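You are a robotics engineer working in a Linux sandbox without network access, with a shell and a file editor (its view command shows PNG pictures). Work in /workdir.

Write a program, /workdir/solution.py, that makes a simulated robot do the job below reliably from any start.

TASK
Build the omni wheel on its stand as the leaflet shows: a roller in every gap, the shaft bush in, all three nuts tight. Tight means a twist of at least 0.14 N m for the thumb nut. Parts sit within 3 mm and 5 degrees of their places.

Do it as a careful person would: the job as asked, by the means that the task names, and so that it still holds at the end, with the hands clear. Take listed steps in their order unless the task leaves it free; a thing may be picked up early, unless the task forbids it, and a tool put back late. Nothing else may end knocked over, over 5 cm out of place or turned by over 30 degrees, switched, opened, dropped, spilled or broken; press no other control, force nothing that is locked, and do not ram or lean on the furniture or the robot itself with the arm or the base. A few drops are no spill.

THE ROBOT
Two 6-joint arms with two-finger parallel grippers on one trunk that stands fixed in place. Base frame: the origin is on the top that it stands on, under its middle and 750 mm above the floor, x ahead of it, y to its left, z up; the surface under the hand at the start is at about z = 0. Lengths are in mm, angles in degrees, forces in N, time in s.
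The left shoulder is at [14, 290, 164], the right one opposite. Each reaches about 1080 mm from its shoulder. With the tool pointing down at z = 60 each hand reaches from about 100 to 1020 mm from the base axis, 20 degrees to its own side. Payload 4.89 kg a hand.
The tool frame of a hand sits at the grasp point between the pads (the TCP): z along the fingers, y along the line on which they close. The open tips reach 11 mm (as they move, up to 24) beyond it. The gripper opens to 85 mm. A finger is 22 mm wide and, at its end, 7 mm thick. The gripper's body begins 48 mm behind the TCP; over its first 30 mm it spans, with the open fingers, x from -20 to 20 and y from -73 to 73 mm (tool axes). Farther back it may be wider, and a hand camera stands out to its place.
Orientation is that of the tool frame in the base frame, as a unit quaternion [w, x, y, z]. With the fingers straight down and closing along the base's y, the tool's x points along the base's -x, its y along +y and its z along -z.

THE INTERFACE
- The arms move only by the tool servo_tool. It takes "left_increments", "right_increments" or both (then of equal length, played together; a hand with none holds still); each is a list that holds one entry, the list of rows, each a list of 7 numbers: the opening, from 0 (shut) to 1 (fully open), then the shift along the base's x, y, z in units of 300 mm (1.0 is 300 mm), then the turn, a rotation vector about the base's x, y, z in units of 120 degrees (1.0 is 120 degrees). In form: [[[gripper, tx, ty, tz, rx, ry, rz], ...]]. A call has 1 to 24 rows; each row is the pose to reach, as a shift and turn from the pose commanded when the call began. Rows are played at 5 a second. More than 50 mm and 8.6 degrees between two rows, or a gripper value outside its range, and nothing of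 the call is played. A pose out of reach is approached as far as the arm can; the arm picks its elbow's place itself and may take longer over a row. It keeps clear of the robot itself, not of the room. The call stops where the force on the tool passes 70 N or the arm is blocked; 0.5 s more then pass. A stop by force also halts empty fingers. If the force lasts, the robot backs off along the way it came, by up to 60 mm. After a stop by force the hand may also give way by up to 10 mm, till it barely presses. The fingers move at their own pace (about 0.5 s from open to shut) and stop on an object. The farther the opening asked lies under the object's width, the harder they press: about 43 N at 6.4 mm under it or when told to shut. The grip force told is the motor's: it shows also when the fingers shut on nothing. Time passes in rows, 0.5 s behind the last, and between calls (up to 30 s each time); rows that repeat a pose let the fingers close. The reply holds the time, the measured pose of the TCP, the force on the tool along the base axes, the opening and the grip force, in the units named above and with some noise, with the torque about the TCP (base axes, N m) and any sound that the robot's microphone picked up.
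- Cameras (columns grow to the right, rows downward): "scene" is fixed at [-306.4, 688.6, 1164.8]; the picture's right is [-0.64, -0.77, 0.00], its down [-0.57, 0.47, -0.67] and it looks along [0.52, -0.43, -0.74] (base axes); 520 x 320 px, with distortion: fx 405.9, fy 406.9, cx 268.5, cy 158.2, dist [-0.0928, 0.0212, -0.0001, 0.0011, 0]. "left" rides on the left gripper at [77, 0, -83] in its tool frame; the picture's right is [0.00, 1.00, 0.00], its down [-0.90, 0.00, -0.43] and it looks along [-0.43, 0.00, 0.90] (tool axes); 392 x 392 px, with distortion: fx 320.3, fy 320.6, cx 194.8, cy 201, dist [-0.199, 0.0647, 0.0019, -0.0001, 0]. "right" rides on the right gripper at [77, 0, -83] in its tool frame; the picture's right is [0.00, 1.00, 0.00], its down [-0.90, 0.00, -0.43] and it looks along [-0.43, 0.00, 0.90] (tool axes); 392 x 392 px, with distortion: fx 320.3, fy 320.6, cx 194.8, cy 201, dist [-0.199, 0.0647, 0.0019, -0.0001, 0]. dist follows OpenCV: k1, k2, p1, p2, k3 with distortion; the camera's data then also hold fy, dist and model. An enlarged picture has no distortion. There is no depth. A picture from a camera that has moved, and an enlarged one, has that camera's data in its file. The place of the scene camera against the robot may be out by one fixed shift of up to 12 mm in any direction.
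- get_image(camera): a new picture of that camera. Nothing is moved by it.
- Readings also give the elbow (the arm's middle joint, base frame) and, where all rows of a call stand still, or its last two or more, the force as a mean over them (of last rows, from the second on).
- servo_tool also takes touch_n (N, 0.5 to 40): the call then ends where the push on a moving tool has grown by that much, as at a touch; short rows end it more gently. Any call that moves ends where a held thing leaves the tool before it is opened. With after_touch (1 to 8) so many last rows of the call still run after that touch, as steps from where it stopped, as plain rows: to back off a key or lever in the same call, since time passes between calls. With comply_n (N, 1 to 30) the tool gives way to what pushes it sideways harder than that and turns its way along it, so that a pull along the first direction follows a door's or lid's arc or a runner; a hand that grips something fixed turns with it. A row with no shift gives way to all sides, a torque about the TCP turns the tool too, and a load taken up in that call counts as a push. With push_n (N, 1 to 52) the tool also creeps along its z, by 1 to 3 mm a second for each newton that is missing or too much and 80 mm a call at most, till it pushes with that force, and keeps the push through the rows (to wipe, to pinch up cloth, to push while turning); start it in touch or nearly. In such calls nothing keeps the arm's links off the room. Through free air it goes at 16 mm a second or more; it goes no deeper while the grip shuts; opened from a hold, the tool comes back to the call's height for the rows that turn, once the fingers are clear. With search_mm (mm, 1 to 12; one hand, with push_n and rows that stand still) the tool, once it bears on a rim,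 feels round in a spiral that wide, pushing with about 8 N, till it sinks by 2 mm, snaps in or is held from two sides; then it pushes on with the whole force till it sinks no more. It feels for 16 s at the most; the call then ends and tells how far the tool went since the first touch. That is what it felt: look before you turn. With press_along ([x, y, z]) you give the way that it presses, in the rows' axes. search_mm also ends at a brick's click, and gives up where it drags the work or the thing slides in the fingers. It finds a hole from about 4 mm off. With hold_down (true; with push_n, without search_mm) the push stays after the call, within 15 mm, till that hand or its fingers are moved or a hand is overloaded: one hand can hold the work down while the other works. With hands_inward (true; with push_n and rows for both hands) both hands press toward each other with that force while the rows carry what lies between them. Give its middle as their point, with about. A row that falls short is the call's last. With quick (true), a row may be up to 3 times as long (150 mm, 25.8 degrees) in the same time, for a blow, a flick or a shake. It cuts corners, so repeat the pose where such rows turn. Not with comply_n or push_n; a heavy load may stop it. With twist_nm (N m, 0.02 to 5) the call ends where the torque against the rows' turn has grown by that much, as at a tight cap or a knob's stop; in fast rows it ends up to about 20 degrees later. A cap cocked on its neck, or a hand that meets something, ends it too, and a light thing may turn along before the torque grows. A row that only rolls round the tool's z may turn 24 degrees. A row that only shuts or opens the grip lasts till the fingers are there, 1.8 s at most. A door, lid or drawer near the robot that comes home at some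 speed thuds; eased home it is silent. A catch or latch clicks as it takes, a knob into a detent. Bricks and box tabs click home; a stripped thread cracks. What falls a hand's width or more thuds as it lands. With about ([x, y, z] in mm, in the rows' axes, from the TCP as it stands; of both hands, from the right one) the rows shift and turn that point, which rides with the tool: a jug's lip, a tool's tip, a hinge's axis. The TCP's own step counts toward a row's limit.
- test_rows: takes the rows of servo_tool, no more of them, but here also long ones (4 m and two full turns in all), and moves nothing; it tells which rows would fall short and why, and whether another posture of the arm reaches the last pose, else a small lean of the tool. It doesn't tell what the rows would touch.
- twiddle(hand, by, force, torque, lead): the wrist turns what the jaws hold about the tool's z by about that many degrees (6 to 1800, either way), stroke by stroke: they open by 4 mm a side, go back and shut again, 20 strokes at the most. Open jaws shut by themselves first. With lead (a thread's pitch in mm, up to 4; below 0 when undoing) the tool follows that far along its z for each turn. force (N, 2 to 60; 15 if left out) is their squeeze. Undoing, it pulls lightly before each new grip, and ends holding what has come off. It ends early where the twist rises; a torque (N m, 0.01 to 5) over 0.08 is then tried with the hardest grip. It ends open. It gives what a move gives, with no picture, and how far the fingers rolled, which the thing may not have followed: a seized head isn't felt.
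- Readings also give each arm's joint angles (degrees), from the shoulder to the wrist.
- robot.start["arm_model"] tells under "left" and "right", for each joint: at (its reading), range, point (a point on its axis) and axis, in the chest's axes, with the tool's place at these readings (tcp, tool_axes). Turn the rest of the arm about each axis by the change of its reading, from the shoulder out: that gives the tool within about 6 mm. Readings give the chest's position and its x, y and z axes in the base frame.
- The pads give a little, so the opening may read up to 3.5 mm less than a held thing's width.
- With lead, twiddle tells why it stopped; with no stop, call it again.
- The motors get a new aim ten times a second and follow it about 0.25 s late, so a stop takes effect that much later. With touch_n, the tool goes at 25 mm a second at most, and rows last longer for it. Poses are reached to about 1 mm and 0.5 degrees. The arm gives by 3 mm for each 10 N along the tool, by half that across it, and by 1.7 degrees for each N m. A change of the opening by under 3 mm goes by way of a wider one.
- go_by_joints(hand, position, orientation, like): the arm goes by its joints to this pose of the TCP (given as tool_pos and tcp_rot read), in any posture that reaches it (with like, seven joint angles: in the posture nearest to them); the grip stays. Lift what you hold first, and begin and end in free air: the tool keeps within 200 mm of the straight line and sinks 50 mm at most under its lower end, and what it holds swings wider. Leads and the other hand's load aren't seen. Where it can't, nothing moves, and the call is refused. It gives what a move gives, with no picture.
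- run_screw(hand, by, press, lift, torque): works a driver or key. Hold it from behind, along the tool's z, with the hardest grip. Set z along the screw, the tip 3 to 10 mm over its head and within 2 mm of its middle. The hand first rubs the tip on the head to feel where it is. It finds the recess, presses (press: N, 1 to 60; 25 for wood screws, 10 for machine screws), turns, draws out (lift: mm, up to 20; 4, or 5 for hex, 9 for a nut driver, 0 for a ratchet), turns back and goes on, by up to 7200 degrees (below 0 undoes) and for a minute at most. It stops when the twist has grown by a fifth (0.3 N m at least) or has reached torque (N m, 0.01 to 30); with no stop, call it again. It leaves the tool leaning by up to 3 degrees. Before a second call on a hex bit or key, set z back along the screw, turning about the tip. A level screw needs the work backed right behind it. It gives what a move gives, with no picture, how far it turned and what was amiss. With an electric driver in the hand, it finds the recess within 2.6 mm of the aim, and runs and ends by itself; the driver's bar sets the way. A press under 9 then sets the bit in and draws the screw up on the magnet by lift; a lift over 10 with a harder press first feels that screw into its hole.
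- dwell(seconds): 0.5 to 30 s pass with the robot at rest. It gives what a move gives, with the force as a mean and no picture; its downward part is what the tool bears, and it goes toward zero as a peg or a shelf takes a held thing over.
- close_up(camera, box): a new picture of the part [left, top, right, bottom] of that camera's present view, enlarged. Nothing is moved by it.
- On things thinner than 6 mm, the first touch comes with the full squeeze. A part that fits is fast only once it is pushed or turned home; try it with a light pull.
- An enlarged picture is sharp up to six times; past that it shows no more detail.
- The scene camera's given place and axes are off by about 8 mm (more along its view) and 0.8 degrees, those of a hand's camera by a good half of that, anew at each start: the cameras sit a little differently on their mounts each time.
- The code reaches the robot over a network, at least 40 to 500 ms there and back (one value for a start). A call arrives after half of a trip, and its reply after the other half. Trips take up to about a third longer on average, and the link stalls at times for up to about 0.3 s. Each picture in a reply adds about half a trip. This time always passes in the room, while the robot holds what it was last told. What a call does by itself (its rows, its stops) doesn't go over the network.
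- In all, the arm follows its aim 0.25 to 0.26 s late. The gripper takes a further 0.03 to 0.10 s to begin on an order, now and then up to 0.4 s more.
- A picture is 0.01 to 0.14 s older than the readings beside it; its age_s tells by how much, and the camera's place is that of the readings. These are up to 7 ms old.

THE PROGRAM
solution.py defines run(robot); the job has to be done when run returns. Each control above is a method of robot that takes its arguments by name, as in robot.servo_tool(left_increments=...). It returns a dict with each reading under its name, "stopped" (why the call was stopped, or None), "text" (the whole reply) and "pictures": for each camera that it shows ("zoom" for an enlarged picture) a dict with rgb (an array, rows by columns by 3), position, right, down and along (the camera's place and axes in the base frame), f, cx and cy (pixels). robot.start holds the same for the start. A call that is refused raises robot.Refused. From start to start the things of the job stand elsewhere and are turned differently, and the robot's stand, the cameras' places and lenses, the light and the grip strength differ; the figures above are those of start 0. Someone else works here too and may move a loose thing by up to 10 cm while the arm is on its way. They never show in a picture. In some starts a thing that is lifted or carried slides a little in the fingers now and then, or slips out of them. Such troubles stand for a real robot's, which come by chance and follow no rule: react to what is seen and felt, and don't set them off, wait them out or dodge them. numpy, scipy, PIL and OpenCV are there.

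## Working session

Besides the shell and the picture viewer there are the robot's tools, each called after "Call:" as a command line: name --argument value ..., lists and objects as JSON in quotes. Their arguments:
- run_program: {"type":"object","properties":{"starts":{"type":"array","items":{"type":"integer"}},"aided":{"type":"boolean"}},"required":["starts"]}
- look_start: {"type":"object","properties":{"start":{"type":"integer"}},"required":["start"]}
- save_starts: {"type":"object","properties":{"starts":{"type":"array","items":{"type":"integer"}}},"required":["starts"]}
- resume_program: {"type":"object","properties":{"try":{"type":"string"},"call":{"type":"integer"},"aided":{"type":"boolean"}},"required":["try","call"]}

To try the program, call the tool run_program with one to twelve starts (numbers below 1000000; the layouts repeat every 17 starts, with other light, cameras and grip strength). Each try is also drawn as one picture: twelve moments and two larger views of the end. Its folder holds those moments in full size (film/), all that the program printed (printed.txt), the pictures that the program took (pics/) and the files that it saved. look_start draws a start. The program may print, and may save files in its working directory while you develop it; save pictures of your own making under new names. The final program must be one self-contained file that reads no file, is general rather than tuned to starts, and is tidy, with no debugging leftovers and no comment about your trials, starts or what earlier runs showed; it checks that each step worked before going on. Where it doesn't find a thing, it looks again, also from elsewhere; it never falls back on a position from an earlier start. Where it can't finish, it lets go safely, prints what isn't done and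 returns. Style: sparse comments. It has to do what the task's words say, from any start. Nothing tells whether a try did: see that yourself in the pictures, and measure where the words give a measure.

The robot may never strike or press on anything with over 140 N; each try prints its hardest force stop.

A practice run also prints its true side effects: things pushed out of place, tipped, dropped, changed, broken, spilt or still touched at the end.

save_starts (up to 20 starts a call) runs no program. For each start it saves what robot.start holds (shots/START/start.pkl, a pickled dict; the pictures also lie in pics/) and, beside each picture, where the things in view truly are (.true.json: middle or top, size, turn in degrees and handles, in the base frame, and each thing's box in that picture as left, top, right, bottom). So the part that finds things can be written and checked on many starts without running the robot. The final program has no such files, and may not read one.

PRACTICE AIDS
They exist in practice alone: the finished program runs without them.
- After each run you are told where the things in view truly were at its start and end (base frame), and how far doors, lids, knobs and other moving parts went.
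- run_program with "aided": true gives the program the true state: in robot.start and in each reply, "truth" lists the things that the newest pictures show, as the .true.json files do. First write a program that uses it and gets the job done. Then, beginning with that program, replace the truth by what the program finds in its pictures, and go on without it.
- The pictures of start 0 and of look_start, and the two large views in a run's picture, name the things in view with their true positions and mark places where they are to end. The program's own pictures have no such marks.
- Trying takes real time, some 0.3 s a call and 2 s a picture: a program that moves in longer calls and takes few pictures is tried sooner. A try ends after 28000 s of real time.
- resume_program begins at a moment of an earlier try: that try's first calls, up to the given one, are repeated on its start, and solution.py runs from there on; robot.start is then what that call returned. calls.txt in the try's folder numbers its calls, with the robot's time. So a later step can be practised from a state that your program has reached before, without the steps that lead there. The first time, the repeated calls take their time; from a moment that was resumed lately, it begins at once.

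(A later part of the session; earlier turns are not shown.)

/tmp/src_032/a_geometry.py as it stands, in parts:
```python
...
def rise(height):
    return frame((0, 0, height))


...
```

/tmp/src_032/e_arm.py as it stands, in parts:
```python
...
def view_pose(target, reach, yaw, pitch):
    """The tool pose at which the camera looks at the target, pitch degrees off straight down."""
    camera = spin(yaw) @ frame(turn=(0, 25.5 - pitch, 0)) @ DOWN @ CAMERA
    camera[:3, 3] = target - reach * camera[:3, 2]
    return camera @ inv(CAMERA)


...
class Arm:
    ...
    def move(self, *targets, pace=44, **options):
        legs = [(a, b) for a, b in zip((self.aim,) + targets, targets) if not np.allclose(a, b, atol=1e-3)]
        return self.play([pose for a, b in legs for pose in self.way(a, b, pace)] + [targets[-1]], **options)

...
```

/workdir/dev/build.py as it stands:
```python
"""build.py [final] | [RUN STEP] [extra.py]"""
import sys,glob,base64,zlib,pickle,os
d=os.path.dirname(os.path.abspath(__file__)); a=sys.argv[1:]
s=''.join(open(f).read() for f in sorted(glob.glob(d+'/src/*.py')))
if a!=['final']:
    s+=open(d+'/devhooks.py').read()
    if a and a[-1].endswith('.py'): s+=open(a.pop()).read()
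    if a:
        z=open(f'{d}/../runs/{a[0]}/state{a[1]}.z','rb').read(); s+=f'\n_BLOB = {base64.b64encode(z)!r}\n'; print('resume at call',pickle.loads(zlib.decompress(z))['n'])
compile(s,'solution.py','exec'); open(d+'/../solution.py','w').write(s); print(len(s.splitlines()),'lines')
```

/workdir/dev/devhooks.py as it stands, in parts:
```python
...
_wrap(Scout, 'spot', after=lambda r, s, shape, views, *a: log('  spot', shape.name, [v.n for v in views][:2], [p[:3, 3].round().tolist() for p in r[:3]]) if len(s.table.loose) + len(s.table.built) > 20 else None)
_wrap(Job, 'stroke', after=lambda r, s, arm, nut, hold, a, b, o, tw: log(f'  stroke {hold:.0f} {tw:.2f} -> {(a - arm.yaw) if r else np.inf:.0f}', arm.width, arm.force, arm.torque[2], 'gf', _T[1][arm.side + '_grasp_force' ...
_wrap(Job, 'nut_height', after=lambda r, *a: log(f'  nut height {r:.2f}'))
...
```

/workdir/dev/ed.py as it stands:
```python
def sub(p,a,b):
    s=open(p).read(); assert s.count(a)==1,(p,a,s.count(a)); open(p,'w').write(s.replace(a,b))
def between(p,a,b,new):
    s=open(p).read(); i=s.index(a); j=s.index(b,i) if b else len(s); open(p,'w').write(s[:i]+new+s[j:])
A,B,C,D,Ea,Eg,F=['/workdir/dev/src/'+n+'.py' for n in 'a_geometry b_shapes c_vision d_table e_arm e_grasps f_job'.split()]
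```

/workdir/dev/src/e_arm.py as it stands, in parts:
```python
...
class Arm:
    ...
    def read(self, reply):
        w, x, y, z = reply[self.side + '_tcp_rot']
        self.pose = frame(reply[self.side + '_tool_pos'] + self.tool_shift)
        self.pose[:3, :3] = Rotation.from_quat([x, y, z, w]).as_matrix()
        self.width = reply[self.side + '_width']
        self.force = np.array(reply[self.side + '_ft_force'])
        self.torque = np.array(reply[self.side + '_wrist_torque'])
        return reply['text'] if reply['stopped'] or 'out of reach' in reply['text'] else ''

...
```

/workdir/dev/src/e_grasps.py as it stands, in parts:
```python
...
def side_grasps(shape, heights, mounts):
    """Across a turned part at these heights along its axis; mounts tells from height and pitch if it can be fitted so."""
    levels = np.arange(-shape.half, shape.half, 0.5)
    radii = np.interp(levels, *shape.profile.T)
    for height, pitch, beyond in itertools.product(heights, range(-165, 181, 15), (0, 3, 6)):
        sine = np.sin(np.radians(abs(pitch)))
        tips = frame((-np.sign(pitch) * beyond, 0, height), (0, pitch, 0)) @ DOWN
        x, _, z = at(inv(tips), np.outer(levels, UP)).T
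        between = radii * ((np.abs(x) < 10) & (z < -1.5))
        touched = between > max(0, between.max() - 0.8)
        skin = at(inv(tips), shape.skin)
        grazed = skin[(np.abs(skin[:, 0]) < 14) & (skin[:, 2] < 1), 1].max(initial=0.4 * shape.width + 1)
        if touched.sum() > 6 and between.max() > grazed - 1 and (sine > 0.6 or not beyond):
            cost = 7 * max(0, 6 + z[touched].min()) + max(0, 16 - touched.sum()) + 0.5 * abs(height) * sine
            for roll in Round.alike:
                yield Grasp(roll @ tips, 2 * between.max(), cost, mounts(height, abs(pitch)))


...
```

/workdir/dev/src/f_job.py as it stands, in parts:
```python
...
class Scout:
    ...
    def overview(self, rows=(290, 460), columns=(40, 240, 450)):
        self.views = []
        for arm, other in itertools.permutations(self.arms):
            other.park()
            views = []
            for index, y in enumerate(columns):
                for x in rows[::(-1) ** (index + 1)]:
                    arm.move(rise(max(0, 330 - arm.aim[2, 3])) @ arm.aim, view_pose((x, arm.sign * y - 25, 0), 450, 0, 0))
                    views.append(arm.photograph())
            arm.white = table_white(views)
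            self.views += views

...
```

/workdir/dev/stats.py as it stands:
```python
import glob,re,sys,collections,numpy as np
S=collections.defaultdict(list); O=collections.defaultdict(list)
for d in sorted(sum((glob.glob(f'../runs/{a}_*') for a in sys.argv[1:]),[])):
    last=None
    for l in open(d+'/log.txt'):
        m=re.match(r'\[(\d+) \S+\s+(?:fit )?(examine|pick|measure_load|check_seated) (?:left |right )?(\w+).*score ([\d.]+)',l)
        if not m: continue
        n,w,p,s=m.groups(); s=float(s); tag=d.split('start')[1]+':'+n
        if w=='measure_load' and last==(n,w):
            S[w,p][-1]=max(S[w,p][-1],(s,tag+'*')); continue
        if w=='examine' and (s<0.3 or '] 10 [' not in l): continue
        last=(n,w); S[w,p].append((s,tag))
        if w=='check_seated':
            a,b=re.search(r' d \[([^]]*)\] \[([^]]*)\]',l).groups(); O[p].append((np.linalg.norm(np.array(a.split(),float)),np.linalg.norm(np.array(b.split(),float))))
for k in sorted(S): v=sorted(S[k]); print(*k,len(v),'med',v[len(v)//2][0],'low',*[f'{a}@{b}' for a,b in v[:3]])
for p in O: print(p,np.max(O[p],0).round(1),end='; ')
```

```bash
cd /workdir/dev; python3 - <<'E'
from ed import *
sub(Eg,'''"""Across a turned part at these heights along its axis; mounts tells from height and pitch if it can be fitted so."""''','''"""Across a turned part at these heights on its axis; mounts(height, pitch) tells if it can be fitted so."""''')
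sub(F,'''                    arm.move(rise(max(0, 330 - arm.aim[2, 3])) @ arm.aim, view_pose((x, arm.sign * y - 25, 0), 450, 0, 0))
''','''                    lookout = view_pose((x, arm.sign * y - 25, 0), 450, 0, 0)
                    arm.move(rise(max(0, 330 - arm.aim[2, 3])) @ arm.aim, lookout)
''')
sub(Ea,'''        self.torque = np.array(reply[self.side + '_wrist_torque'])
''','')
sub('devhooks.py',"arm.torque[2]","_T[1][arm.side + '_wrist_torque'][2]")
E
python3 build.py
```

```text
1790 lines
```

Call:
run_program --starts '[92,93,94,95,96,97,98,99,100,101,102,103]'

```text
start 92: the program ran to its end; ended at 1396 s after 897 calls; force stops 0; side effects: none; picture: runs/034_start92/film.png
truly, at the start (base frame, mm): roller carrier middle [228.0, 440.0, 16.0], turned 129.0 degrees; rubber roller middle [451.0, -92.0, 22.0], turned -91.0 degrees; rubber roller middle [450.0, -144.0, 22.0], turned -91.0 degrees; rubber roller middle [449.0, -196.0, 22.0], turned -91.0 degrees; rubber roller middle [447.0, -248.0, 22.0], turned -91.0 degrees; rubber roller middle [446.0, -300.0, 22.0], turned -91.0 degrees; rubber roller middle [445.0, -352.0, 22.0], turned -91.0 degrees; carrier cover middle [410.0, 492.0, 13.0], turned 174.0 degrees; roller carrier middle [237.0, 206.0, 16.0], turned -5.0 degrees; rubber roller middle [365.0, -142.0, 22.0], turned -91.0 degrees; rubber roller middle [364.0, -194.0, 22.0], turned -91.0 degrees; rubber roller middle [362.0, -246.0, 22.0], turned -91.0 degrees; rubber roller middle [361.0, -298.0, 22.0], turned -91.0 degrees; rubber roller middle [360.0, -350.0, 22.0], turned -91.0 degrees; carrier cover middle [417.0, 272.0, 13.0], turned -55.0 degrees; shaft bush middle [450.0, -1.0, 31.0], turned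 40.0 degrees
truly, at the end (base frame, mm): roller carrier middle [329.0, 50.0, 42.0], turned 150.0 degrees; rubber roller middle [355.0, 6.0, 72.0], turned -60.0 degrees; rubber roller middle [286.0, 24.0, 47.0], turned -150.0 degrees; rubber roller middle [329.0, 0.0, 47.0], turned 90.0 degrees; carrier cover middle [329.0, 50.0, 55.0], turned 150.0 degrees; roller carrier middle [329.0, 50.0, 68.0], turned 30.0 degrees; rubber roller middle [280.0, 50.0, 72.0], turned -179.0 degrees; rubber roller middle [379.0, 49.0, 72.0], turned -180.0 degrees; rubber roller middle [305.0, 6.0, 72.0], turned 60.0 degrees; rubber roller middle [354.0, 93.0, 72.0], turned 60.0 degrees; carrier cover middle [330.0, 49.0, 81.0], turned -90.0 degrees; shaft bush middle [330.0, 49.0, 67.0], turned 45.0 degrees; thumb nut middle [316.0, 74.0, 93.0], turned -28.0 degrees; thumb nut middle [316.0, 25.0, 93.0], turned 9.0 degrees; thumb nut middle [358.0, 50.0, 93.0], turned -33.0 degrees; drink bottle cap middle [631.0, -414.0, 228.0], turned -65.0 degrees
grey cover: it slipped out; trying again
The wheel is built.

start 93: the program ran to its end; ended at 1392 s after 964 calls; force stops 0; side effects: none; picture: runs/034_start93/film.png
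truly, at the start (base frame, mm): roller carrier middle [263.0, 440.0, 16.0], turned -163.0 degrees; rubber roller middle [444.0, -107.0, 22.0], turned -91.0 degrees; rubber roller middle [444.0, -159.0, 22.0], turned -91.0 degrees; rubber roller middle [443.0, -211.0, 22.0], turned -91.0 degrees; rubber roller middle [442.0, -263.0, 22.0], turned -91.0 degrees; rubber roller middle [442.0, -315.0, 22.0], turned -91.0 degrees; rubber roller middle [441.0, -367.0, 22.0], turned -91.0 degrees; carrier cover middle [416.0, 424.0, 13.0], turned -93.0 degrees; roller carrier middle [256.0, 249.0, 16.0], turned 11.0 degrees; rubber roller middle [359.0, -106.0, 22.0], turned -91.0 degrees; rubber roller middle [359.0, -158.0, 22.0], turned -91.0 degrees; rubber roller middle [358.0, -210.0, 22.0], turned -91.0 degrees; rubber roller middle [357.0, -262.0, 22.0], turned -91.0 degrees; rubber roller middle [357.0, -314.0, 22.0], turned -91.0 degrees; rubber roller middle [356.0, -366.0, 22.0], turned -91.0 degrees; carrier cover middle [425.0, 248.0, 13.0], turned 76.0 degrees
truly, at the end (base frame, mm): roller carrier middle [330.0, 50.0, 42.0], turned 150.0 degrees; carrier cover middle [330.0, 50.0, 55.0], turned 150.0 degrees; roller carrier middle [330.0, 50.0, 68.0], turned 30.0 degrees; rubber roller middle [304.0, 8.0, 72.0], turned -120.0 degrees; rubber roller middle [287.0, 25.0, 47.0], turned -150.0 degrees; rubber roller middle [330.0, 0.0, 47.0], turned 90.0 degrees; carrier cover middle [330.0, 50.0, 81.0], turned 30.0 degrees; shaft bush middle [330.0, 50.0, 67.0], turned 134.0 degrees; thumb nut middle [316.0, 26.0, 93.0], turned 67.0 degrees; drink bottle cap middle [631.0, -414.0, 228.0], turned -65.0 degrees; wheel parts board middle [344.0, 339.0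, 4.0], turned -85.0 degrees; drink bottle middle [631.0, -414.0, 118.0], turned -65.0 degrees; wheel leaflet middle [635.0, 420.0, 133.0], turned -90.0 degrees; wheel parts board middle [353.0, -236.0, 12.0], turned -91.0 degrees; block middle [618.0, -263.0, 38.0], turned -70.0 degrees
The wheel is built.

start 94: the program ran to its end; ended at 1452 s after 1061 calls; force stops 0; side effects: none; picture: runs/034_start94/film.png
truly, at the start (base frame, mm): roller carrier middle [242.0, 329.0, 16.0], turned 92.0 degrees; rubber roller middle [450.0, -200.0, 22.0], turned -90.0 degrees; rubber roller middle [450.0, -252.0, 22.0], turned -90.0 degrees; rubber roller middle [450.0, -304.0, 22.0], turned -90.0 degrees; rubber roller middle [450.0, -356.0, 22.0], turned -90.0 degrees; rubber roller middle [450.0, -408.0, 22.0], turned -90.0 degrees; rubber roller middle [450.0, -460.0, 22.0], turned -90.0 degrees; carrier cover middle [448.0, 340.0, 13.0], turned 12.0 degrees; roller carrier middle [225.0, 121.0, 16.0], turned 169.0 degrees; rubber roller middle [365.0, -200.0, 22.0], turned -90.0 degrees; rubber roller middle [365.0, -252.0, 22.0], turned -90.0 degrees; rubber roller middle [365.0, -304.0, 22.0], turned -90.0 degrees; rubber roller middle [365.0, -356.0, 22.0], turned -90.0 degrees; rubber roller middle [365.0, -408.0, 22.0], turned -90.0 degrees; rubber roller middle [365.0, -460.0, 22.0], turned -90.0 degrees; carrier cover middle [459.0, 153.0, 13.0], turned -100.0 degrees
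truly, at the end (base frame, mm): roller carrier middle [329.0, -49.0, 42.0], turned 30.0 degrees; rubber roller middle [304.0, -93.0, 73.0], turned 60.0 degrees; rubber roller middle [330.0, -99.0, 47.0], turned 90.0 degrees; carrier cover middle [329.0, -49.0, 55.0], turned -90.0 degrees; roller carrier middle [329.0, -50.0, 68.0], turned 150.0 degrees; rubber roller middle [354.0, -93.0, 73.0], turned 120.0 degrees; rubber roller middle [286.0, -74.0, 47.0], turned 30.0 degrees; carrier cover middle [329.0, -50.0, 81.0], turned -90.0 degrees; shaft bush middle [329.0, -49.0, 67.0], turned -157.0 degrees; thumb nut middle [316.0, -74.0, 93.0], turned -140.0 degrees; drink bottle cap middle [631.0, -514.0, 228.0], turned -65.0 degrees; wheel parts board middle [360.0, -330.0, 12.0], turned -90.0 degrees; drink bottle middle [631.0, -514.0, 118.0], turned -65.0 degrees; wheel leaflet middle [635.0, 320.0, 133.0], turned -90.0 degrees; wheel parts board middle [360.0, 230.0, 4.0], turned -90.0 degrees; block middle [646.0, -389.0, 38.0], turned -111.0 degrees
white cover: it slipped out; trying again
nut: it slipped out; trying again
The wheel is built.

start 95: the program ran to its end; ended at 1540 s after 920 calls; force stops 0; side effects: none; picture: runs/034_start95/film.png
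truly, at the start (base frame, mm): roller carrier middle [258.0, 372.0, 16.0], turned 133.0 degrees; rubber roller middle [450.0, -200.0, 22.0], turned -90.0 degrees; rubber roller middle [450.0, -252.0, 22.0], turned -90.0 degrees; rubber roller middle [450.0, -304.0, 22.0], turned -90.0 degrees; rubber roller middle [450.0, -356.0, 22.0], turned -90.0 degrees; rubber roller middle [450.0, -408.0, 22.0], turned -90.0 degrees; rubber roller middle [450.0, -460.0, 22.0], turned -90.0 degrees; carrier cover middle [426.0, 365.0, 13.0], turned 103.0 degrees; roller carrier middle [236.0, 174.0, 16.0], turned 16.0 degrees; rubber roller middle [365.0, -252.0, 22.0], turned -90.0 degrees; rubber roller middle [365.0, -304.0, 22.0], turned -90.0 degrees; rubber roller middle [365.0, -356.0, 22.0], turned -90.0 degrees; rubber roller middle [365.0, -408.0, 22.0], turned -90.0 degrees; rubber roller middle [365.0, -460.0, 22.0], turned -90.0 degrees; carrier cover middle [434.0, 200.0, 13.0], turned -92.0 degrees; shaft bush middle [420.0, -528.0, 31.0], turned 0.0 degrees
truly, at the end (base frame, mm): roller carrier middle [329.0, -50.0, 42.0], turned 149.0 degrees; rubber roller middle [355.0, -7.0, 72.0], turned -121.0 degrees; rubber roller middle [286.0, -75.0, 47.0], turned -151.0 degrees; rubber roller middle [329.0, -101.0, 47.0], turned 90.0 degrees; rubber roller middle [280.0, -50.0, 72.0], turned 0.0 degrees; carrier cover middle [329.0, -50.0, 55.0], turned 29.0 degrees; roller carrier middle [329.0, -50.0, 68.0], turned 30.0 degrees; rubber roller middle [379.0, -51.0, 72.0], turned 180.0 degrees; rubber roller middle [305.0, -94.0, 72.0], turned 59.0 degrees; rubber roller middle [354.0, -94.0, 72.0], turned 120.0 degrees; rubber roller middle [305.0, -7.0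, 73.0], turned 120.0 degrees; carrier cover middle [329.0, -50.0, 81.0], turned -90.0 degrees; shaft bush middle [329.0, -50.0, 67.0], turned 74.0 degrees; thumb nut middle [316.0, -26.0, 93.0], turned -99.0 degrees; thumb nut middle [316.0, -75.0, 93.0], turned -72.0 degrees; drink bottle cap middle [631.0, -514.0, 228.0], turned -65.0 degrees
The wheel is built.

start 96: the program ran to its end; ended at 1395 s after 972 calls; force stops 0; side effects: none; picture: runs/034_start96/film.png
truly, at the start (base frame, mm): roller carrier middle [278.0, 364.0, 16.0], turned -2.0 degrees; rubber roller middle [436.0, -218.0, 22.0], turned -88.0 degrees; rubber roller middle [437.0, -270.0, 22.0], turned -88.0 degrees; rubber roller middle [439.0, -322.0, 22.0], turned -88.0 degrees; rubber roller middle [440.0, -374.0, 22.0], turned -88.0 degrees; rubber roller middle [442.0, -426.0, 22.0], turned -88.0 degrees; rubber roller middle [444.0, -478.0, 22.0], turned -88.0 degrees; carrier cover middle [444.0, 299.0, 13.0], turned -100.0 degrees; roller carrier middle [208.0, 219.0, 16.0], turned 101.0 degrees; rubber roller middle [351.0, -221.0, 22.0], turned -88.0 degrees; rubber roller middle [352.0, -272.0, 22.0], turned -88.0 degrees; rubber roller middle [354.0, -324.0, 22.0], turned -88.0 degrees; rubber roller middle [355.0, -376.0, 22.0], turned -88.0 degrees; rubber roller middle [357.0, -428.0, 22.0], turned -88.0 degrees; rubber roller middle [359.0, -480.0, 22.0], turned -88.0 degrees; carrier cover middle [439.0, 143.0, 13.0], turned -60.0 degrees
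truly, at the end (base frame, mm): roller carrier middle [329.0, -51.0, 42.0], turned -90.0 degrees; rubber roller middle [280.0, -51.0, 73.0], turned -1.0 degrees; rubber roller middle [329.0, -100.0, 47.0], turned 90.0 degrees; carrier cover middle [330.0, -51.0, 55.0], turned -91.0 degrees; roller carrier middle [329.0, -51.0, 68.0], turned 30.0 degrees; rubber roller middle [354.0, -94.0, 72.0], turned -61.0 degrees; rubber roller middle [304.0, -94.0, 73.0], turned -121.0 degrees; rubber roller middle [379.0, -51.0, 72.0], turned 0.0 degrees; rubber roller middle [305.0, -7.0, 72.0], turned 119.0 degrees; rubber roller middle [355.0, -8.0, 72.0], turned 60.0 degrees; rubber roller middle [286.0, -75.0, 47.0], turned 30.0 degrees; carrier cover middle [329.0, -51.0, 81.0], turned -90.0 degrees; shaft bush middle [330.0, -51.0, 67.0], turned -173.0 degrees; thumb nut middle [358.0, -51.0, 93.0], turned -20.0 degrees; thumb nut middle [316.0, -26.0, 93.0], turned -176.0 degrees; thumb nut middle [315.0, -75.0, 93.0], turned -80.0 degrees
white cover: it has been moved; trying again
white cover: it is not seated; trying again
The wheel is built.

start 97: the program ran to its end; ended at 1523 s after 1002 calls; force stops 0; side effects: none; picture: runs/034_start97/film.png
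truly, at the start (base frame, mm): roller carrier middle [281.0, 408.0, 16.0], turned 95.0 degrees; rubber roller middle [450.0, -150.0, 22.0], turned -90.0 degrees; rubber roller middle [450.0, -202.0, 22.0], turned -90.0 degrees; rubber roller middle [450.0, -254.0, 22.0], turned -90.0 degrees; rubber roller middle [450.0, -306.0, 22.0], turned -90.0 degrees; rubber roller middle [450.0, -358.0, 22.0], turned -90.0 degrees; rubber roller middle [450.0, -410.0, 22.0], turned -90.0 degrees; carrier cover middle [444.0, 342.0, 13.0], turned -100.0 degrees; roller carrier middle [231.0, 219.0, 16.0], turned 52.0 degrees; rubber roller middle [365.0, -150.0, 22.0], turned -90.0 degrees; rubber roller middle [365.0, -202.0, 22.0], turned -90.0 degrees; rubber roller middle [365.0, -254.0, 22.0], turned -90.0 degrees; rubber roller middle [365.0, -306.0, 22.0], turned -90.0 degrees; rubber roller middle [365.0, -358.0, 22.0], turned -90.0 degrees; rubber roller middle [365.0, -410.0, 22.0], turned -90.0 degrees; carrier cover middle [439.0, 186.0, 13.0], turned -60.0 degrees
truly, at the end (base frame, mm): roller carrier middle [330.0, 0.0, 42.0], turned 30.0 degrees; rubber roller middle [355.0, 43.0, 72.0], turned -121.0 degrees; rubber roller middle [379.0, 0.0, 73.0], turned 180.0 degrees; rubber roller middle [280.0, 1.0, 73.0], turned 0.0 degrees; rubber roller middle [286.0, -25.0, 47.0], turned 30.0 degrees; rubber roller middle [286.0, 25.0, 47.0], turned -30.0 degrees; carrier cover middle [330.0, 0.0, 55.0], turned -90.0 degrees; roller carrier middle [329.0, 0.0, 68.0], turned 30.0 degrees; rubber roller middle [305.0, 44.0, 72.0], turned -61.0 degrees; rubber roller middle [330.0, 50.0, 47.0], turned -90.0 degrees; rubber roller middle [354.0, -43.0, 73.0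], turned 120.0 degrees; rubber roller middle [304.0, -43.0, 73.0], turned 60.0 degrees; rubber roller middle [329.0, -50.0, 47.0], turned 90.0 degrees; carrier cover middle [329.0, 0.0, 81.0], turned -90.0 degrees; shaft bush middle [329.0, 0.0, 67.0], turned -32.0 degrees; thumb nut middle [316.0, -24.0, 93.0], turned -155.0 degrees
roller: it slipped out; trying again
white cover: it slipped out; trying again
white cover: it is not seated; trying again
The wheel is built.

start 98: the program ran to its end; ended at 1430 s after 1058 calls; force stops 0; side effects: none; picture: runs/034_start98/film.png
truly, at the start (base frame, mm): roller carrier middle [251.0, 309.0, 16.0], turned 48.0 degrees; rubber roller middle [450.0, -150.0, 22.0], turned -90.0 degrees; rubber roller middle [450.0, -202.0, 22.0], turned -90.0 degrees; rubber roller middle [450.0, -254.0, 22.0], turned -90.0 degrees; rubber roller middle [450.0, -306.0, 22.0], turned -90.0 degrees; rubber roller middle [450.0, -358.0, 22.0], turned -90.0 degrees; rubber roller middle [450.0, -410.0, 22.0], turned -90.0 degrees; carrier cover middle [431.0, 357.0, 13.0], turned -77.0 degrees; roller carrier middle [248.0, 149.0, 16.0], turned -96.0 degrees; rubber roller middle [365.0, -150.0, 22.0], turned -90.0 degrees; rubber roller middle [365.0, -202.0, 22.0], turned -90.0 degrees; rubber roller middle [365.0, -254.0, 22.0], turned -90.0 degrees; rubber roller middle [365.0, -306.0, 22.0], turned -90.0 degrees; rubber roller middle [365.0, -358.0, 22.0], turned -90.0 degrees; rubber roller middle [365.0, -410.0, 22.0], turned -90.0 degrees; carrier cover middle [431.0, 183.0, 13.0], turned -62.0 degrees
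truly, at the end (base frame, mm): roller carrier middle [329.0, 0.0, 42.0], turned 30.0 degrees; rubber roller middle [286.0, -25.0, 47.0], turned -150.0 degrees; rubber roller middle [329.0, -50.0, 47.0], turned -90.0 degrees; rubber roller middle [379.0, -1.0, 73.0], turned 0.0 degrees; carrier cover middle [329.0, 0.0, 55.0], turned -90.0 degrees; roller carrier middle [329.0, 0.0, 68.0], turned 150.0 degrees; rubber roller middle [354.0, -43.0, 73.0], turned -60.0 degrees; rubber roller middle [304.0, -43.0, 72.0], turned -121.0 degrees; rubber roller middle [354.0, 43.0, 72.0], turned -120.0 degrees; rubber roller middle [279.0, -1.0, 72.0], turned 0.0 degrees; rubber roller middle [305.0, 43.0, 72.0], turned 120.0 degrees; carrier cover middle [329.0, 0.0, 81.0], turned -90.0 degrees; shaft bush middle [329.0, 0.0, 67.0], turned 52.0 degrees; thumb nut middle [316.0, -24.0, 93.0], turned -63.0 degrees; thumb nut middle [316.0, 24.0, 93.0], turned 31.0 degrees; thumb nut middle [358.0, 0.0, 93.0], turned 84.0 degrees
roller: it slipped out; trying again
roller: it slipped out; trying again
orange carrier: it slipped out; trying again
orange carrier: it slipped out; trying again
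white cover: it has been moved; trying again
The wheel is built.

start 99: the program ran to its end; ended at 1544 s after 1085 calls; force stops 0; side effects: none; picture: runs/034_start99/film.png
truly, at the start (base frame, mm): roller carrier middle [278.0, 401.0, 14.0], turned 90.0 degrees; rubber roller middle [450.0, -200.0, 22.0], turned -90.0 degrees; rubber roller middle [450.0, -252.0, 22.0], turned -90.0 degrees; rubber roller middle [450.0, -304.0, 22.0], turned -90.0 degrees; rubber roller middle [450.0, -356.0, 22.0], turned -90.0 degrees; rubber roller middle [450.0, -408.0, 22.0], turned -90.0 degrees; rubber roller middle [450.0, -460.0, 22.0], turned -90.0 degrees; carrier cover middle [433.0, 386.0, 13.0], turned -121.0 degrees; roller carrier middle [233.0, 190.0, 16.0], turned 112.0 degrees; rubber roller middle [365.0, -200.0, 22.0], turned -90.0 degrees; rubber roller middle [365.0, -252.0, 22.0], turned -90.0 degrees; rubber roller middle [365.0, -304.0, 22.0], turned -90.0 degrees; rubber roller middle [365.0, -356.0, 22.0], turned -90.0 degrees; rubber roller middle [365.0, -408.0, 22.0], turned -90.0 degrees; rubber roller middle [365.0, -460.0, 22.0], turned -90.0 degrees; carrier cover middle [440.0, 149.0, 13.0], turned -59.0 degrees
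truly, at the end (base frame, mm): roller carrier middle [329.0, -51.0, 42.0], turned 30.0 degrees; rubber roller middle [286.0, -76.0, 47.0], turned -150.0 degrees; rubber roller middle [305.0, -94.0, 73.0], turned -120.0 degrees; rubber roller middle [379.0, -52.0, 72.0], turned 0.0 degrees; rubber roller middle [330.0, -101.0, 47.0], turned 90.0 degrees; carrier cover middle [329.0, -51.0, 55.0], turned 150.0 degrees; roller carrier middle [329.0, -51.0, 68.0], turned 150.0 degrees; rubber roller middle [305.0, -8.0, 72.0], turned -60.0 degrees; rubber roller middle [354.0, -95.0, 73.0], turned -60.0 degrees; rubber roller middle [279.0, -51.0, 72.0], turned 1.0 degrees; rubber roller middle [355.0, -8.0, 72.0], turned 60.0 degrees; carrier cover middle [329.0, -51.0, 81.0], turned -90.0 degrees; shaft bush middle [329.0, -51.0, 67.0], turned -160.0 degrees; thumb nut middle [315.0, -75.0, 93.0], turned -74.0 degrees; thumb nut middle [357.0, -51.0, 93.0], turned 58.0 degrees; thumb nut middle [315.0, -26.0, 93.0], turned 106.0 degrees
nut: it slipped out; trying again
nut: it slipped out; trying again
nut: it has been moved; trying again
The wheel is built.

start 100: the program ran to its end; ended at 1492 s after 960 calls; force stops 0; side effects: none; picture: runs/034_start100/film.png
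truly, at the start (base frame, mm): roller carrier middle [241.0, 385.0, 16.0], turned 121.0 degrees; rubber roller middle [450.0, -200.0, 22.0], turned -90.0 degrees; rubber roller middle [450.0, -252.0, 22.0], turned -90.0 degrees; rubber roller middle [450.0, -304.0, 22.0], turned -90.0 degrees; rubber roller middle [450.0, -356.0, 22.0], turned -90.0 degrees; rubber roller middle [450.0, -408.0, 22.0], turned -90.0 degrees; rubber roller middle [450.0, -460.0, 22.0], turned -90.0 degrees; carrier cover middle [431.0, 340.0, 13.0], turned -94.0 degrees; roller carrier middle [211.0, 165.0, 16.0], turned -161.0 degrees; rubber roller middle [365.0, -200.0, 22.0], turned -90.0 degrees; rubber roller middle [365.0, -252.0, 22.0], turned -90.0 degrees; rubber roller middle [365.0, -304.0, 22.0], turned -90.0 degrees; rubber roller middle [365.0, -356.0, 22.0], turned -90.0 degrees; rubber roller middle [365.0, -408.0, 22.0], turned -90.0 degrees; rubber roller middle [365.0, -460.0, 22.0], turned -90.0 degrees; carrier cover middle [441.0, 184.0, 13.0], turned -54.0 degrees
truly, at the end (base frame, mm): roller carrier middle [329.0, -50.0, 42.0], turned 150.0 degrees; rubber roller middle [354.0, -8.0, 73.0], turned -120.0 degrees; rubber roller middle [286.0, -76.0, 47.0], turned -149.0 degrees; rubber roller middle [304.0, -8.0, 73.0], turned 120.0 degrees; carrier cover middle [329.0, -51.0, 55.0], turned -90.0 degrees; roller carrier middle [329.0, -51.0, 68.0], turned 150.0 degrees; rubber roller middle [330.0, -101.0, 47.0], turned -90.0 degrees; rubber roller middle [286.0, -26.0, 47.0], turned 150.0 degrees; rubber roller middle [304.0, -94.0, 72.0], turned 60.0 degrees; rubber roller middle [328.0, -1.0, 47.0], turned 90.0 degrees; carrier cover middle [329.0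, -51.0, 81.0], turned -90.0 degrees; shaft bush middle [329.0, -51.0, 67.0], turned 98.0 degrees; thumb nut middle [315.0, -75.0, 93.0], turned -178.0 degrees; drink bottle cap middle [631.0, -514.0, 228.0], turned -65.0 degrees; wheel parts board middle [360.0, -330.0, 12.0], turned -90.0 degrees; drink bottle middle [631.0, -514.0, 118.0], turned -65.0 degrees
The wheel is built.

start 101: the program ran to its end; ended at 1630 s after 885 calls; force stops 0; side effects: none; picture: runs/034_start101/film.png
truly, at the start (base frame, mm): roller carrier middle [279.0, 441.0, 15.0], turned -32.0 degrees; rubber roller middle [450.0, -150.0, 22.0], turned -90.0 degrees; rubber roller middle [450.0, -202.0, 22.0], turned -90.0 degrees; rubber roller middle [450.0, -254.0, 22.0], turned -90.0 degrees; rubber roller middle [450.0, -306.0, 22.0], turned -90.0 degrees; rubber roller middle [450.0, -358.0, 22.0], turned -90.0 degrees; rubber roller middle [450.0, -410.0, 22.0], turned -90.0 degrees; carrier cover middle [440.0, 358.0, 13.0], turned -98.0 degrees; roller carrier middle [220.0, 170.0, 16.0], turned 124.0 degrees; rubber roller middle [365.0, -150.0, 22.0], turned -90.0 degrees; rubber roller middle [365.0, -202.0, 22.0], turned -90.0 degrees; rubber roller middle [365.0, -254.0, 22.0], turned -90.0 degrees; rubber roller middle [365.0, -306.0, 22.0], turned -90.0 degrees; rubber roller middle [365.0, -358.0, 22.0], turned -90.0 degrees; rubber roller middle [365.0, -410.0, 22.0], turned -90.0 degrees; carrier cover middle [440.0, 202.0, 13.0], turned -58.0 degrees
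truly, at the end (base frame, mm): roller carrier middle [329.0, -1.0, 42.0], turned -91.0 degrees; rubber roller middle [379.0, -1.0, 72.0], turned 180.0 degrees; rubber roller middle [286.0, -26.0, 47.0], turned -151.0 degrees; rubber roller middle [304.0, -44.0, 73.0], turned -120.0 degrees; rubber roller middle [305.0, 43.0, 72.0], turned 120.0 degrees; rubber roller middle [329.0, 49.0, 47.0], turned 90.0 degrees; carrier cover middle [329.0, -1.0, 55.0], turned 149.0 degrees; roller carrier middle [329.0, -1.0, 68.0], turned 150.0 degrees; rubber roller middle [354.0, 42.0, 72.0], turned -120.0 degrees; rubber roller middle [328.0, -51.0, 47.0], turned -90.0 degrees; rubber roller middle [355.0, -44.0, 72.0], turned 119.0 degrees; rubber roller middle [280.0, -1.0, 72.0], turned 0.0 degrees; rubber roller middle [286.0, 24.0, 47.0], turned -31.0 degrees; carrier cover middle [329.0, -1.0, 81.0], turned -91.0 degrees; shaft bush middle [330.0, -1.0, 67.0], turned 92.0 degrees; thumb nut middle [316.0, 24.0, 93.0], turned -7.0 degrees
roller: it slipped out; trying again
The wheel is built.

start 102: the program ran to its end; ended at 1413 s after 974 calls; force stops 0; side effects: none; picture: runs/034_start102/film.png
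truly, at the start (base frame, mm): roller carrier middle [199.0, 302.0, 16.0], turned 50.0 degrees; rubber roller middle [400.0, -150.0, 22.0], turned -90.0 degrees; rubber roller middle [400.0, -202.0, 22.0], turned -90.0 degrees; rubber roller middle [400.0, -254.0, 22.0], turned -90.0 degrees; rubber roller middle [400.0, -306.0, 22.0], turned -90.0 degrees; rubber roller middle [400.0, -358.0, 22.0], turned -90.0 degrees; rubber roller middle [400.0, -410.0, 22.0], turned -90.0 degrees; carrier cover middle [400.0, 349.0, 13.0], turned -79.0 degrees; roller carrier middle [402.0, 169.0, 16.0], turned 166.0 degrees; rubber roller middle [315.0, -150.0, 22.0], turned -90.0 degrees; rubber roller middle [315.0, -202.0, 22.0], turned -90.0 degrees; rubber roller middle [315.0, -254.0, 22.0], turned -90.0 degrees; rubber roller middle [315.0, -306.0, 22.0], turned -90.0 degrees; rubber roller middle [315.0, -358.0, 22.0], turned -90.0 degrees; rubber roller middle [315.0, -410.0, 22.0], turned -90.0 degrees; carrier cover middle [439.0, -19.0, 5.0], turned -90.0 degrees
truly, at the end (base frame, mm): roller carrier middle [279.0, 0.0, 42.0], turned 30.0 degrees; rubber roller middle [280.0, -50.0, 47.0], turned -90.0 degrees; rubber roller middle [236.0, 25.0, 47.0], turned -30.0 degrees; rubber roller middle [305.0, -43.0, 73.0], turned 121.0 degrees; rubber roller middle [280.0, 50.0, 47.0], turned 90.0 degrees; carrier cover middle [280.0, 0.0, 55.0], turned -90.0 degrees; roller carrier middle [280.0, 0.0, 68.0], turned 151.0 degrees; rubber roller middle [255.0, -44.0, 73.0], turned -120.0 degrees; rubber roller middle [304.0, 43.0, 73.0], turned -119.0 degrees; rubber roller middle [254.0, 43.0, 73.0], turned 121.0 degrees; rubber roller middle [230.0, -1.0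, 73.0], turned 1.0 degrees; rubber roller middle [236.0, -26.0, 47.0], turned 31.0 degrees; carrier cover middle [280.0, 0.0, 81.0], turned -89.0 degrees; shaft bush middle [280.0, 0.0, 67.0], turned 25.0 degrees; thumb nut middle [266.0, -24.0, 93.0], turned 121.0 degrees; drink bottle cap middle [581.0, -464.0, 228.0], turned -65.0 degrees
The wheel is built.

start 103: the program ran to its end; ended at 1342 s after 949 calls; force stops 0; side effects: none; picture: runs/034_start103/film.png
truly, at the start (base frame, mm): roller carrier middle [239.0, 355.0, 16.0], turned 2.0 degrees; rubber roller middle [450.0, -200.0, 22.0], turned -90.0 degrees; rubber roller middle [450.0, -252.0, 22.0], turned -90.0 degrees; rubber roller middle [450.0, -304.0, 22.0], turned -90.0 degrees; rubber roller middle [450.0, -356.0, 22.0], turned -90.0 degrees; rubber roller middle [450.0, -408.0, 22.0], turned -90.0 degrees; rubber roller middle [450.0, -460.0, 22.0], turned -90.0 degrees; carrier cover middle [420.0, 388.0, 13.0], turned -73.0 degrees; roller carrier middle [209.0, 157.0, 16.0], turned -84.0 degrees; rubber roller middle [365.0, -200.0, 22.0], turned -90.0 degrees; rubber roller middle [365.0, -252.0, 22.0], turned -90.0 degrees; rubber roller middle [365.0, -304.0, 22.0], turned -90.0 degrees; rubber roller middle [365.0, -356.0, 22.0], turned -90.0 degrees; rubber roller middle [365.0, -408.0, 22.0], turned -90.0 degrees; rubber roller middle [365.0, -460.0, 22.0], turned -90.0 degrees; carrier cover middle [443.0, 166.0, 13.0], turned -16.0 degrees
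truly, at the end (base frame, mm): roller carrier middle [330.0, -50.0, 42.0], turned 30.0 degrees; rubber roller middle [329.0, -100.0, 47.0], turned -91.0 degrees; rubber roller middle [280.0, -49.0, 72.0], turned -180.0 degrees; rubber roller middle [379.0, -50.0, 72.0], turned -1.0 degrees; carrier cover middle [329.0, -50.0, 55.0], turned -90.0 degrees; roller carrier middle [330.0, -50.0, 68.0], turned -90.0 degrees; rubber roller middle [305.0, -6.0, 72.0], turned -60.0 degrees; rubber roller middle [354.0, -7.0, 72.0], turned -120.0 degrees; rubber roller middle [305.0, -93.0, 72.0], turned 60.0 degrees; rubber roller middle [355.0, -93.0, 72.0], turned 120.0 degrees; rubber roller middle [287.0, -74.0, 47.0], turned 30.0 degrees; carrier cover middle [330.0, -50.0, 81.0], turned -90.0 degrees; shaft bush middle [330.0, -49.0, 67.0], turned 75.0 degrees; thumb nut middle [316.0, -26.0, 93.0], turned -151.0 degrees; thumb nut middle [316.0, -74.0, 93.0], turned 161.0 degrees; thumb nut middle [358.0, -50.0, 93.0], turned -44.0 degrees
nut: the fingers missed it; trying again
The wheel is built.
```

```bash
cd /workdir/runs; for r in 96 97; do echo == $r; grep -B5 -A6 "not seated" 034_start$r/log.txt | sed 's/stopped in row/row/; s/hand): the force on the tool changed.*STOP//' | cut -c1-180; done; echo; grep -B6 -A5 "missed" 034_start103/log.txt | cut -c1-180;  grep -B4 "slipped" 034_start99/log.txt | sed 's/the held.*STOP//' | cut -c1-150; cd ../dev; python3 stats.py 034 | cut -c1-160
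```

```text
== 96
[561 747s]   grip 64.0 -> 72.7 [398.87 199.91  26.93] err [-0.35  0.47  0.24] F [-0.1  0.   0.2]
[565 752s]   fit measure_load white cover [565] [330.72 -50.16 118.4 ] tilt 0.2 ax -58 yaw -0.3 d [ 0.16 -0.16  0.1 ] [-0.   0.1 -0.1] score 0.88
[567 756s]       < servo_tool {'touch_n': 6} row 10 (left  [329.8, -49.5, 101.6] [0.1, 0.0, 0.8] 72.7
[568 758s]   grip 79.7 -> 80.1 [329.47 -49.19 101.23] err [ 0.13 -0.22 -0.1 ] F [-0.8  0.   0.1]
[573 762s]   fit check_seated white cover [570, 573] [329.74 -50.07  89.35] tilt 3.7 ax 46 yaw -0.4 d [ 0.17 -0.27  3.35] [-2.6  2.6 -0.3] score 0.85
[573 762s] PRINT white cover: it is not seated; trying again
[581 771s]   examine right white cover [329.6 -49.8  86. ] 10 [578, 581] -> [330.03 -49.07  88.92] tilt 4.0 ax 50 yaw -121.0 score 0.80
[582 771s]   plan seat pick [-3.  3. 29.] put [ 0. -0. 30.] [ 0.   -0.   11.02]
[585 780s]   fit pick white cover [585] [330.01 -48.54  89.08] tilt 3.8 ax 48 yaw -120.9 d [-0.02  0.53  0.16] [ 0.2 -0.   0.1] score 0.85
[589 785s]   grip 64.0 -> 73.2 [331.25 -48.91  99.75] err [ 0.59 -0.73 -0.19] F [ 0.2 -0.5  1.2]
[593 788s]   fit measure_load white cover [593] [329.79 -49.62 119.01] tilt 0.4 ax 120 yaw -119.7 d [ 0.25 -0.41  0.01] [-0.2 -0.4  0.3] score 0.87
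[596 793s]   grip 80.2 -> 80.4 [330.35 -49.61  98.25] err [0.16 0.62 0.38] F [-0.2  0.4 -0.4]
== 97
[577 802s]   grip 64.0 -> 72.7 [330.63   4.55 115.23] err [0.03 0.53 0.07] F [ 0.2 -0.4  0. ]
[581 805s]   fit measure_load white cover [581] [330.     0.65 117.34] tilt 0.8 ax -38 yaw -119.9 d [0.06 0.56 0.15] [ 0.4  0.5 -0.1] score 0.86
[583 808s]       < servo_tool {'touch_n': 6} row 9 (right  [329.8, 0.4, 101.1] [-0.5, 0.1, 1.2] 72.7
[584 810s]   grip 79.7 -> 79.8 [329.63   0.25 100.73] err [ 0.07  0.35 -0.  ] F [0.1 0.5 0.2]
[589 814s]   fit check_seated white cover [586, 589] [329.52  -0.41  89.75] tilt 3.3 ax 135 yaw -0.0 d [-0.18 -0.14  3.75] [-2.3 -2.3  0.1] score 0.76
[589 814s] PRINT white cover: it is not seated; trying again
[595 819s]   examine right white cover [329.7  -0.3  86. ] 10 [592, 595] -> [329.38  -0.29  89.24] tilt 3.6 ax 138 yaw -120.1 score 0.78
[596 819s]   plan seat pick [-2. -3. 90.] put [ 0. -0. 90.] [ 0.    0.   11.02]
[599 828s]   fit pick white cover [599] [328.91   0.1   89.5 ] tilt 3.7 ax 140 yaw -120.1 d [-0.47  0.39  0.26] [ 0.  -0.1  0. ] score 0.84
[603 834s]   grip 64.0 -> 73.1 [328.73   0.95 100.83] err [0.3  0.36 0.31] F [-0.4 -0.2  0.4]
[607 836s]   fit measure_load white cover [607] [330.6   -0.22 118.62] tilt 0.6 ax -147 yaw -120.1 d [ 0.49 -0.11 -0.04] [ 0.2 -0.1 -0.1] score 0.88
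[610 842s]   grip 80.1 -> 80.3 [329.83   0.65  97.63] err [0.22 0.35 0.  ] F [0.2 0.2 0. ]

[550 718s] === STEP 18 nut real 984
[556 723s]   examine right nut [449.4 -68.5   6.7] 10 [553, 556] -> [449.45 -68.49   7.16] tilt 1.5 ax -76 yaw -60.5 score 0.88
[557 723s]   plan seat pick [ 0. -0. 29.] put [ 0. -0. 30.] [ 0.   -0.   22.82]
[560 730s]   fit pick nut [560] [450.85 -68.63   7.11] tilt 0.1 ax 5 yaw -76.0 d [ 1.39 -0.14 -0.05] [-0.   0.1  0. ] score 0.86
[564 735s]   grip 11.0 -> 11.3 [450.5  -68.59  29.77] err [-0.32  0.04 -0.16] F [-0.1 -0.2  0.3]
[565 736s]   grip 32.0 -> 32.1 [450.5  -68.59  29.77] err [-0.32  0.04 -0.16] F [ 0.3  0.6 -0.1]
[566 738s] PRINT nut: the fingers missed it; trying again
[572 742s]   examine right nut [450.8 -68.6   7.1] 10 [569, 572] -> [450.72 -68.96   8.43] tilt 0.7 ax -79 yaw -76.0 score 0.00
[578 747s]   examine right nut [449.5 -68.5  20. ] 45 [575, 578] -> [497.26 -64.54  91.55] tilt 156.2 ax 24 yaw -120.5 score 0.00
[584 755s]   spot nut [581, 584] [[534.0, -27.0, 6.0]]
[591 767s]   examine right nut [533.9 -27.5   5.8] 30 [587, 591] -> [533.51 -27.66   7.47] tilt 1.5 ax -1 yaw 59.4 score 0.74
[597 774s]   examine right nut [533.5 -27.7   7.5] 10 [594, 597] -> [533.42 -27.75   7.76] tilt 1.7 ax -19 yaw 0.5 score 0.83
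[574 759s]   plan seat pick [  0.  -0. -47.] put [ 0. -0. 30.] [ 0.    0.   22.82]
[577 764s]   fit pick nut [577] [ 330.24 -519.14    7.18] tilt 0.5 ax -139 yaw 118.5 d [ 0.43 -0.86  0.  ] [ 0.3 -0.4  0. ] score 0.90
[581 769s]   grip 11.0 -> 19.2 [ 330.27 -518.75   30.48] err [0.02 0.35 0.45] F [ 0.6 -0.2  0.5]
[584 774s]       < servo_tool {} stopped in row 11 (right hand):  [342.7, -300.3, 94.8] [0.7, 1.1, 0.8] 11.0
[584 774s] PRINT nut: it slipped out; trying again
--
[663 882s]   plan seat pick [  0.  -0. -43.] put [ 0. -0. 30.] [ 0.    0.   22.82]
[666 888s]   fit pick nut [666] [ 340.9  -540.5     7.18] tilt 0.1 ax -98 yaw 91.8 d [ 0.74 -0.64  0.02] [ 0.1 -0.   0. ] score 0.91
[670 893s]   grip 11.0 -> 18.7 [ 340.57 -540.45   29.98] err [-0.32  0.05 -0.01] F [-0.2 -0.9  0. ]
[673 897s]       < servo_tool {} stopped in row 10 (right hand):  [346.9, -361.0, 87.4] [0.1, 0.6, 0.7] 10.9
[673 897s] PRINT nut: it slipped out; trying again
check_seated blue 12 med 0.8 low 0.59@97:131 0.61@98:107 0.69@95:107
check_seated bush 12 med 0.69 low 0.64@101:590 0.64@98:731 0.65@97:649
check_seated grey 12 med 0.78 low 0.72@94:373 0.73@101:333 0.76@97:321
check_seated nut 36 med 0.82 low 0.78@100:837 0.79@101:849 0.8@100:737
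check_seated orange 12 med 0.82 low 0.68@94:399 0.75@98:415 0.78@97:347
check_seated roller 144 med 0.75 low 0.52@100:206 0.53@96:203 0.58@92:213
check_seated white 14 med 0.82 low 0.72@94:667 0.76@97:589 0.78@101:556
examine blue 12 med 0.79 low 0.66@94:87 0.69@100:87 0.69@93:86
examine bush 14 med 0.69 low 0.6@97:622 0.63@102:599 0.63@99:541
examine grey 13 med 0.8 low 0.76@94:353 0.77@98:323 0.78@103:282
examine nut 60 med 0.85 low 0.38@92:570 0.74@96:823 0.75@96:734
examine orange 14 med 0.86 low 0.72@98:372 0.72@98:395 0.75@98:349
examine roller 151 med 0.78 low 0.71@98:453 0.72@103:440 0.73@101:232
examine white 18 med 0.84 low 0.73@97:569 0.78@97:595 0.8@96:581
measure_load blue 19 med 0.86 low 0.78@98:99 0.79@94:99 0.82@97:103
measure_load bush 14 med 0.78 low 0.66@98:717 0.67@97:635 0.69@100:591
measure_load grey 12 med 0.82 low 0.72@94:365 0.75@97:313 0.78@98:335
measure_load nut 57 med 0.88 low 0.82@103:821 0.82@99:817 0.83@94:951
measure_load orange 13 med 0.86 low 0.8@98:407 0.82@94:391 0.83@97:339
measure_load roller 240 med 0.89 low 0.71@94:543 0.73@94:531 0.73@94:535
measure_load white 20 med 0.85 low 0.8@94:659 0.82@98:689 0.83@93:566
pick blue 12 med 0.86 low 0.79@94:91 0.79@98:91 0.84@93:90
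pick bush 14 med 0.78 low 0.63@103:527 0.65@92:541 0.73@101:568
pick grey 13 med 0.83 low 0.75@98:327 0.76@99:283 0.79@97:305
pick nut 59 med 0.88 low 0.8@99:689 0.82@95:768 0.83@99:809
pick orange 14 med 0.88 low 0.84@94:383 0.85@98:353 0.85@98:376
pick roller 151 med 0.82 low 0.72@101:289 0.73@101:451 0.74@103:258
pick white 18 med 0.88 low 0.04@98:647 0.06@96:523 0.84@94:651
blue [1.6 0.6]; roller [2.6 2.7]; grey [1.  0.9]; orange [1.2 0.7]; white [3.8 3.7]; bush [1.5 1.9]; nut [1.6 2.3]; 
```

View /workdir/runs/034_start97/film.png

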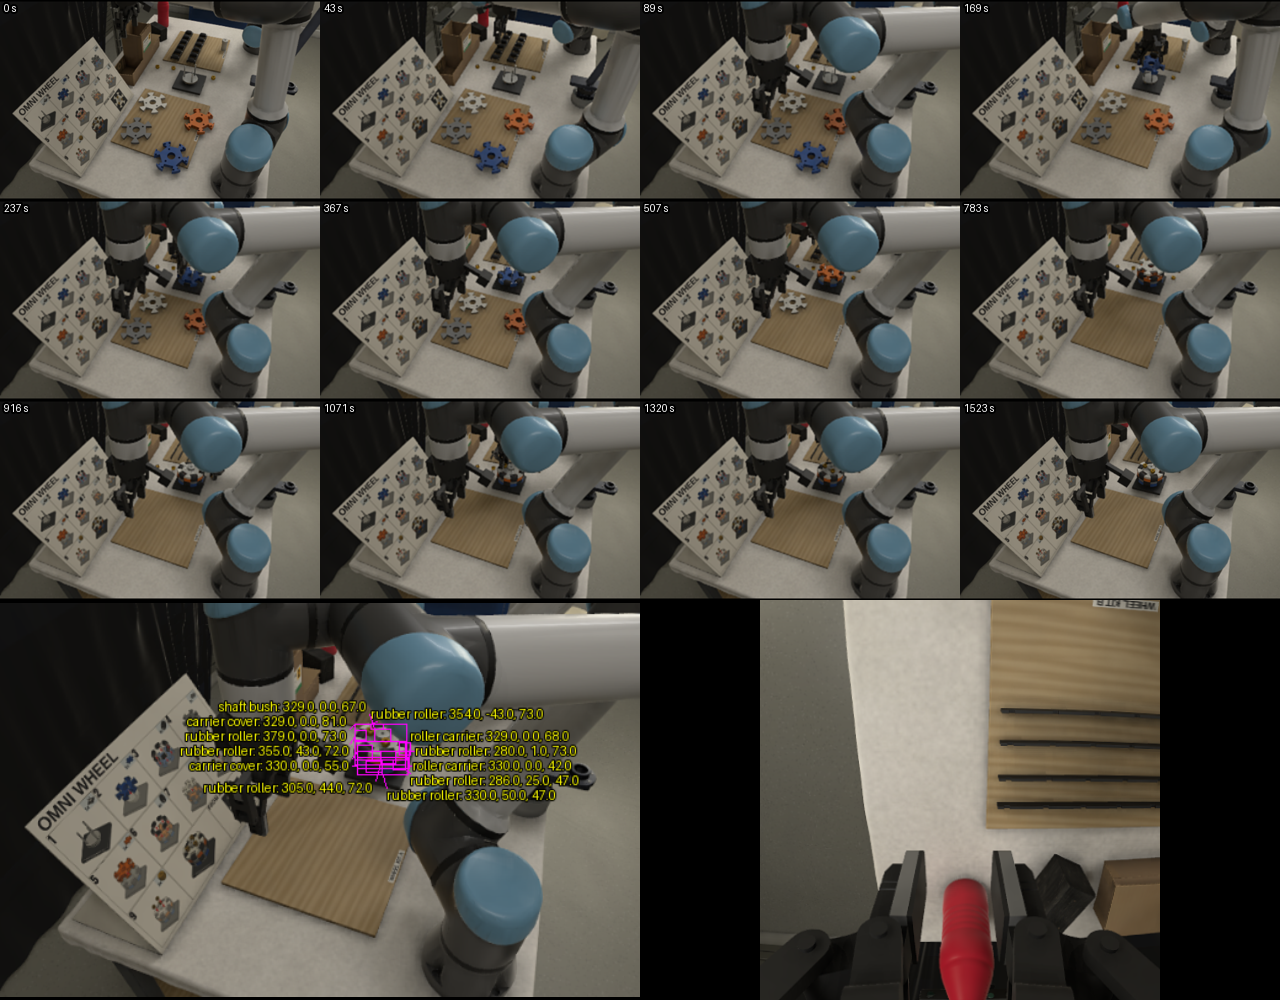

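```bash
cd /workdir/dev; cp -r src /tmp/src_034; grep -ih "crack\|thud\|click\|sound" ../runs/03[1-4]*/log.txt | sed 's/^\[[^]]*\] *//' | cut -c1-70 | sort | uniq -c | sort -rn | head -5; python3 build.py final; grep -n "#" ../solution.py | grep -v "# ----"; grep -nc "open(\|pickle\|truth" ../solution.py; awk 'length>120' ../solution.py | wc -l; md5sum ../solution.py
```

```text
1696 lines
632:    while least < score < 0.6:  # a shadow or a highlight may have been taken for an edge
744:        # The pale leaflet shows only by its drawings, so narrow gaps in the clutter are closed.
851:    # reach
927:    # motion
944:            if reply['stopped']:  # the resting arm, too, is now commanded to be where it is
1003:    # pictures
1401:    # planning
1475:    # handling
1618:    # nuts
1678:        # A weak grip slips on the knurl, so the margin is given up if it cannot be had.
0
0
40c79bce8afd611a18a2c40cf91d6f59  ../solution.py
```

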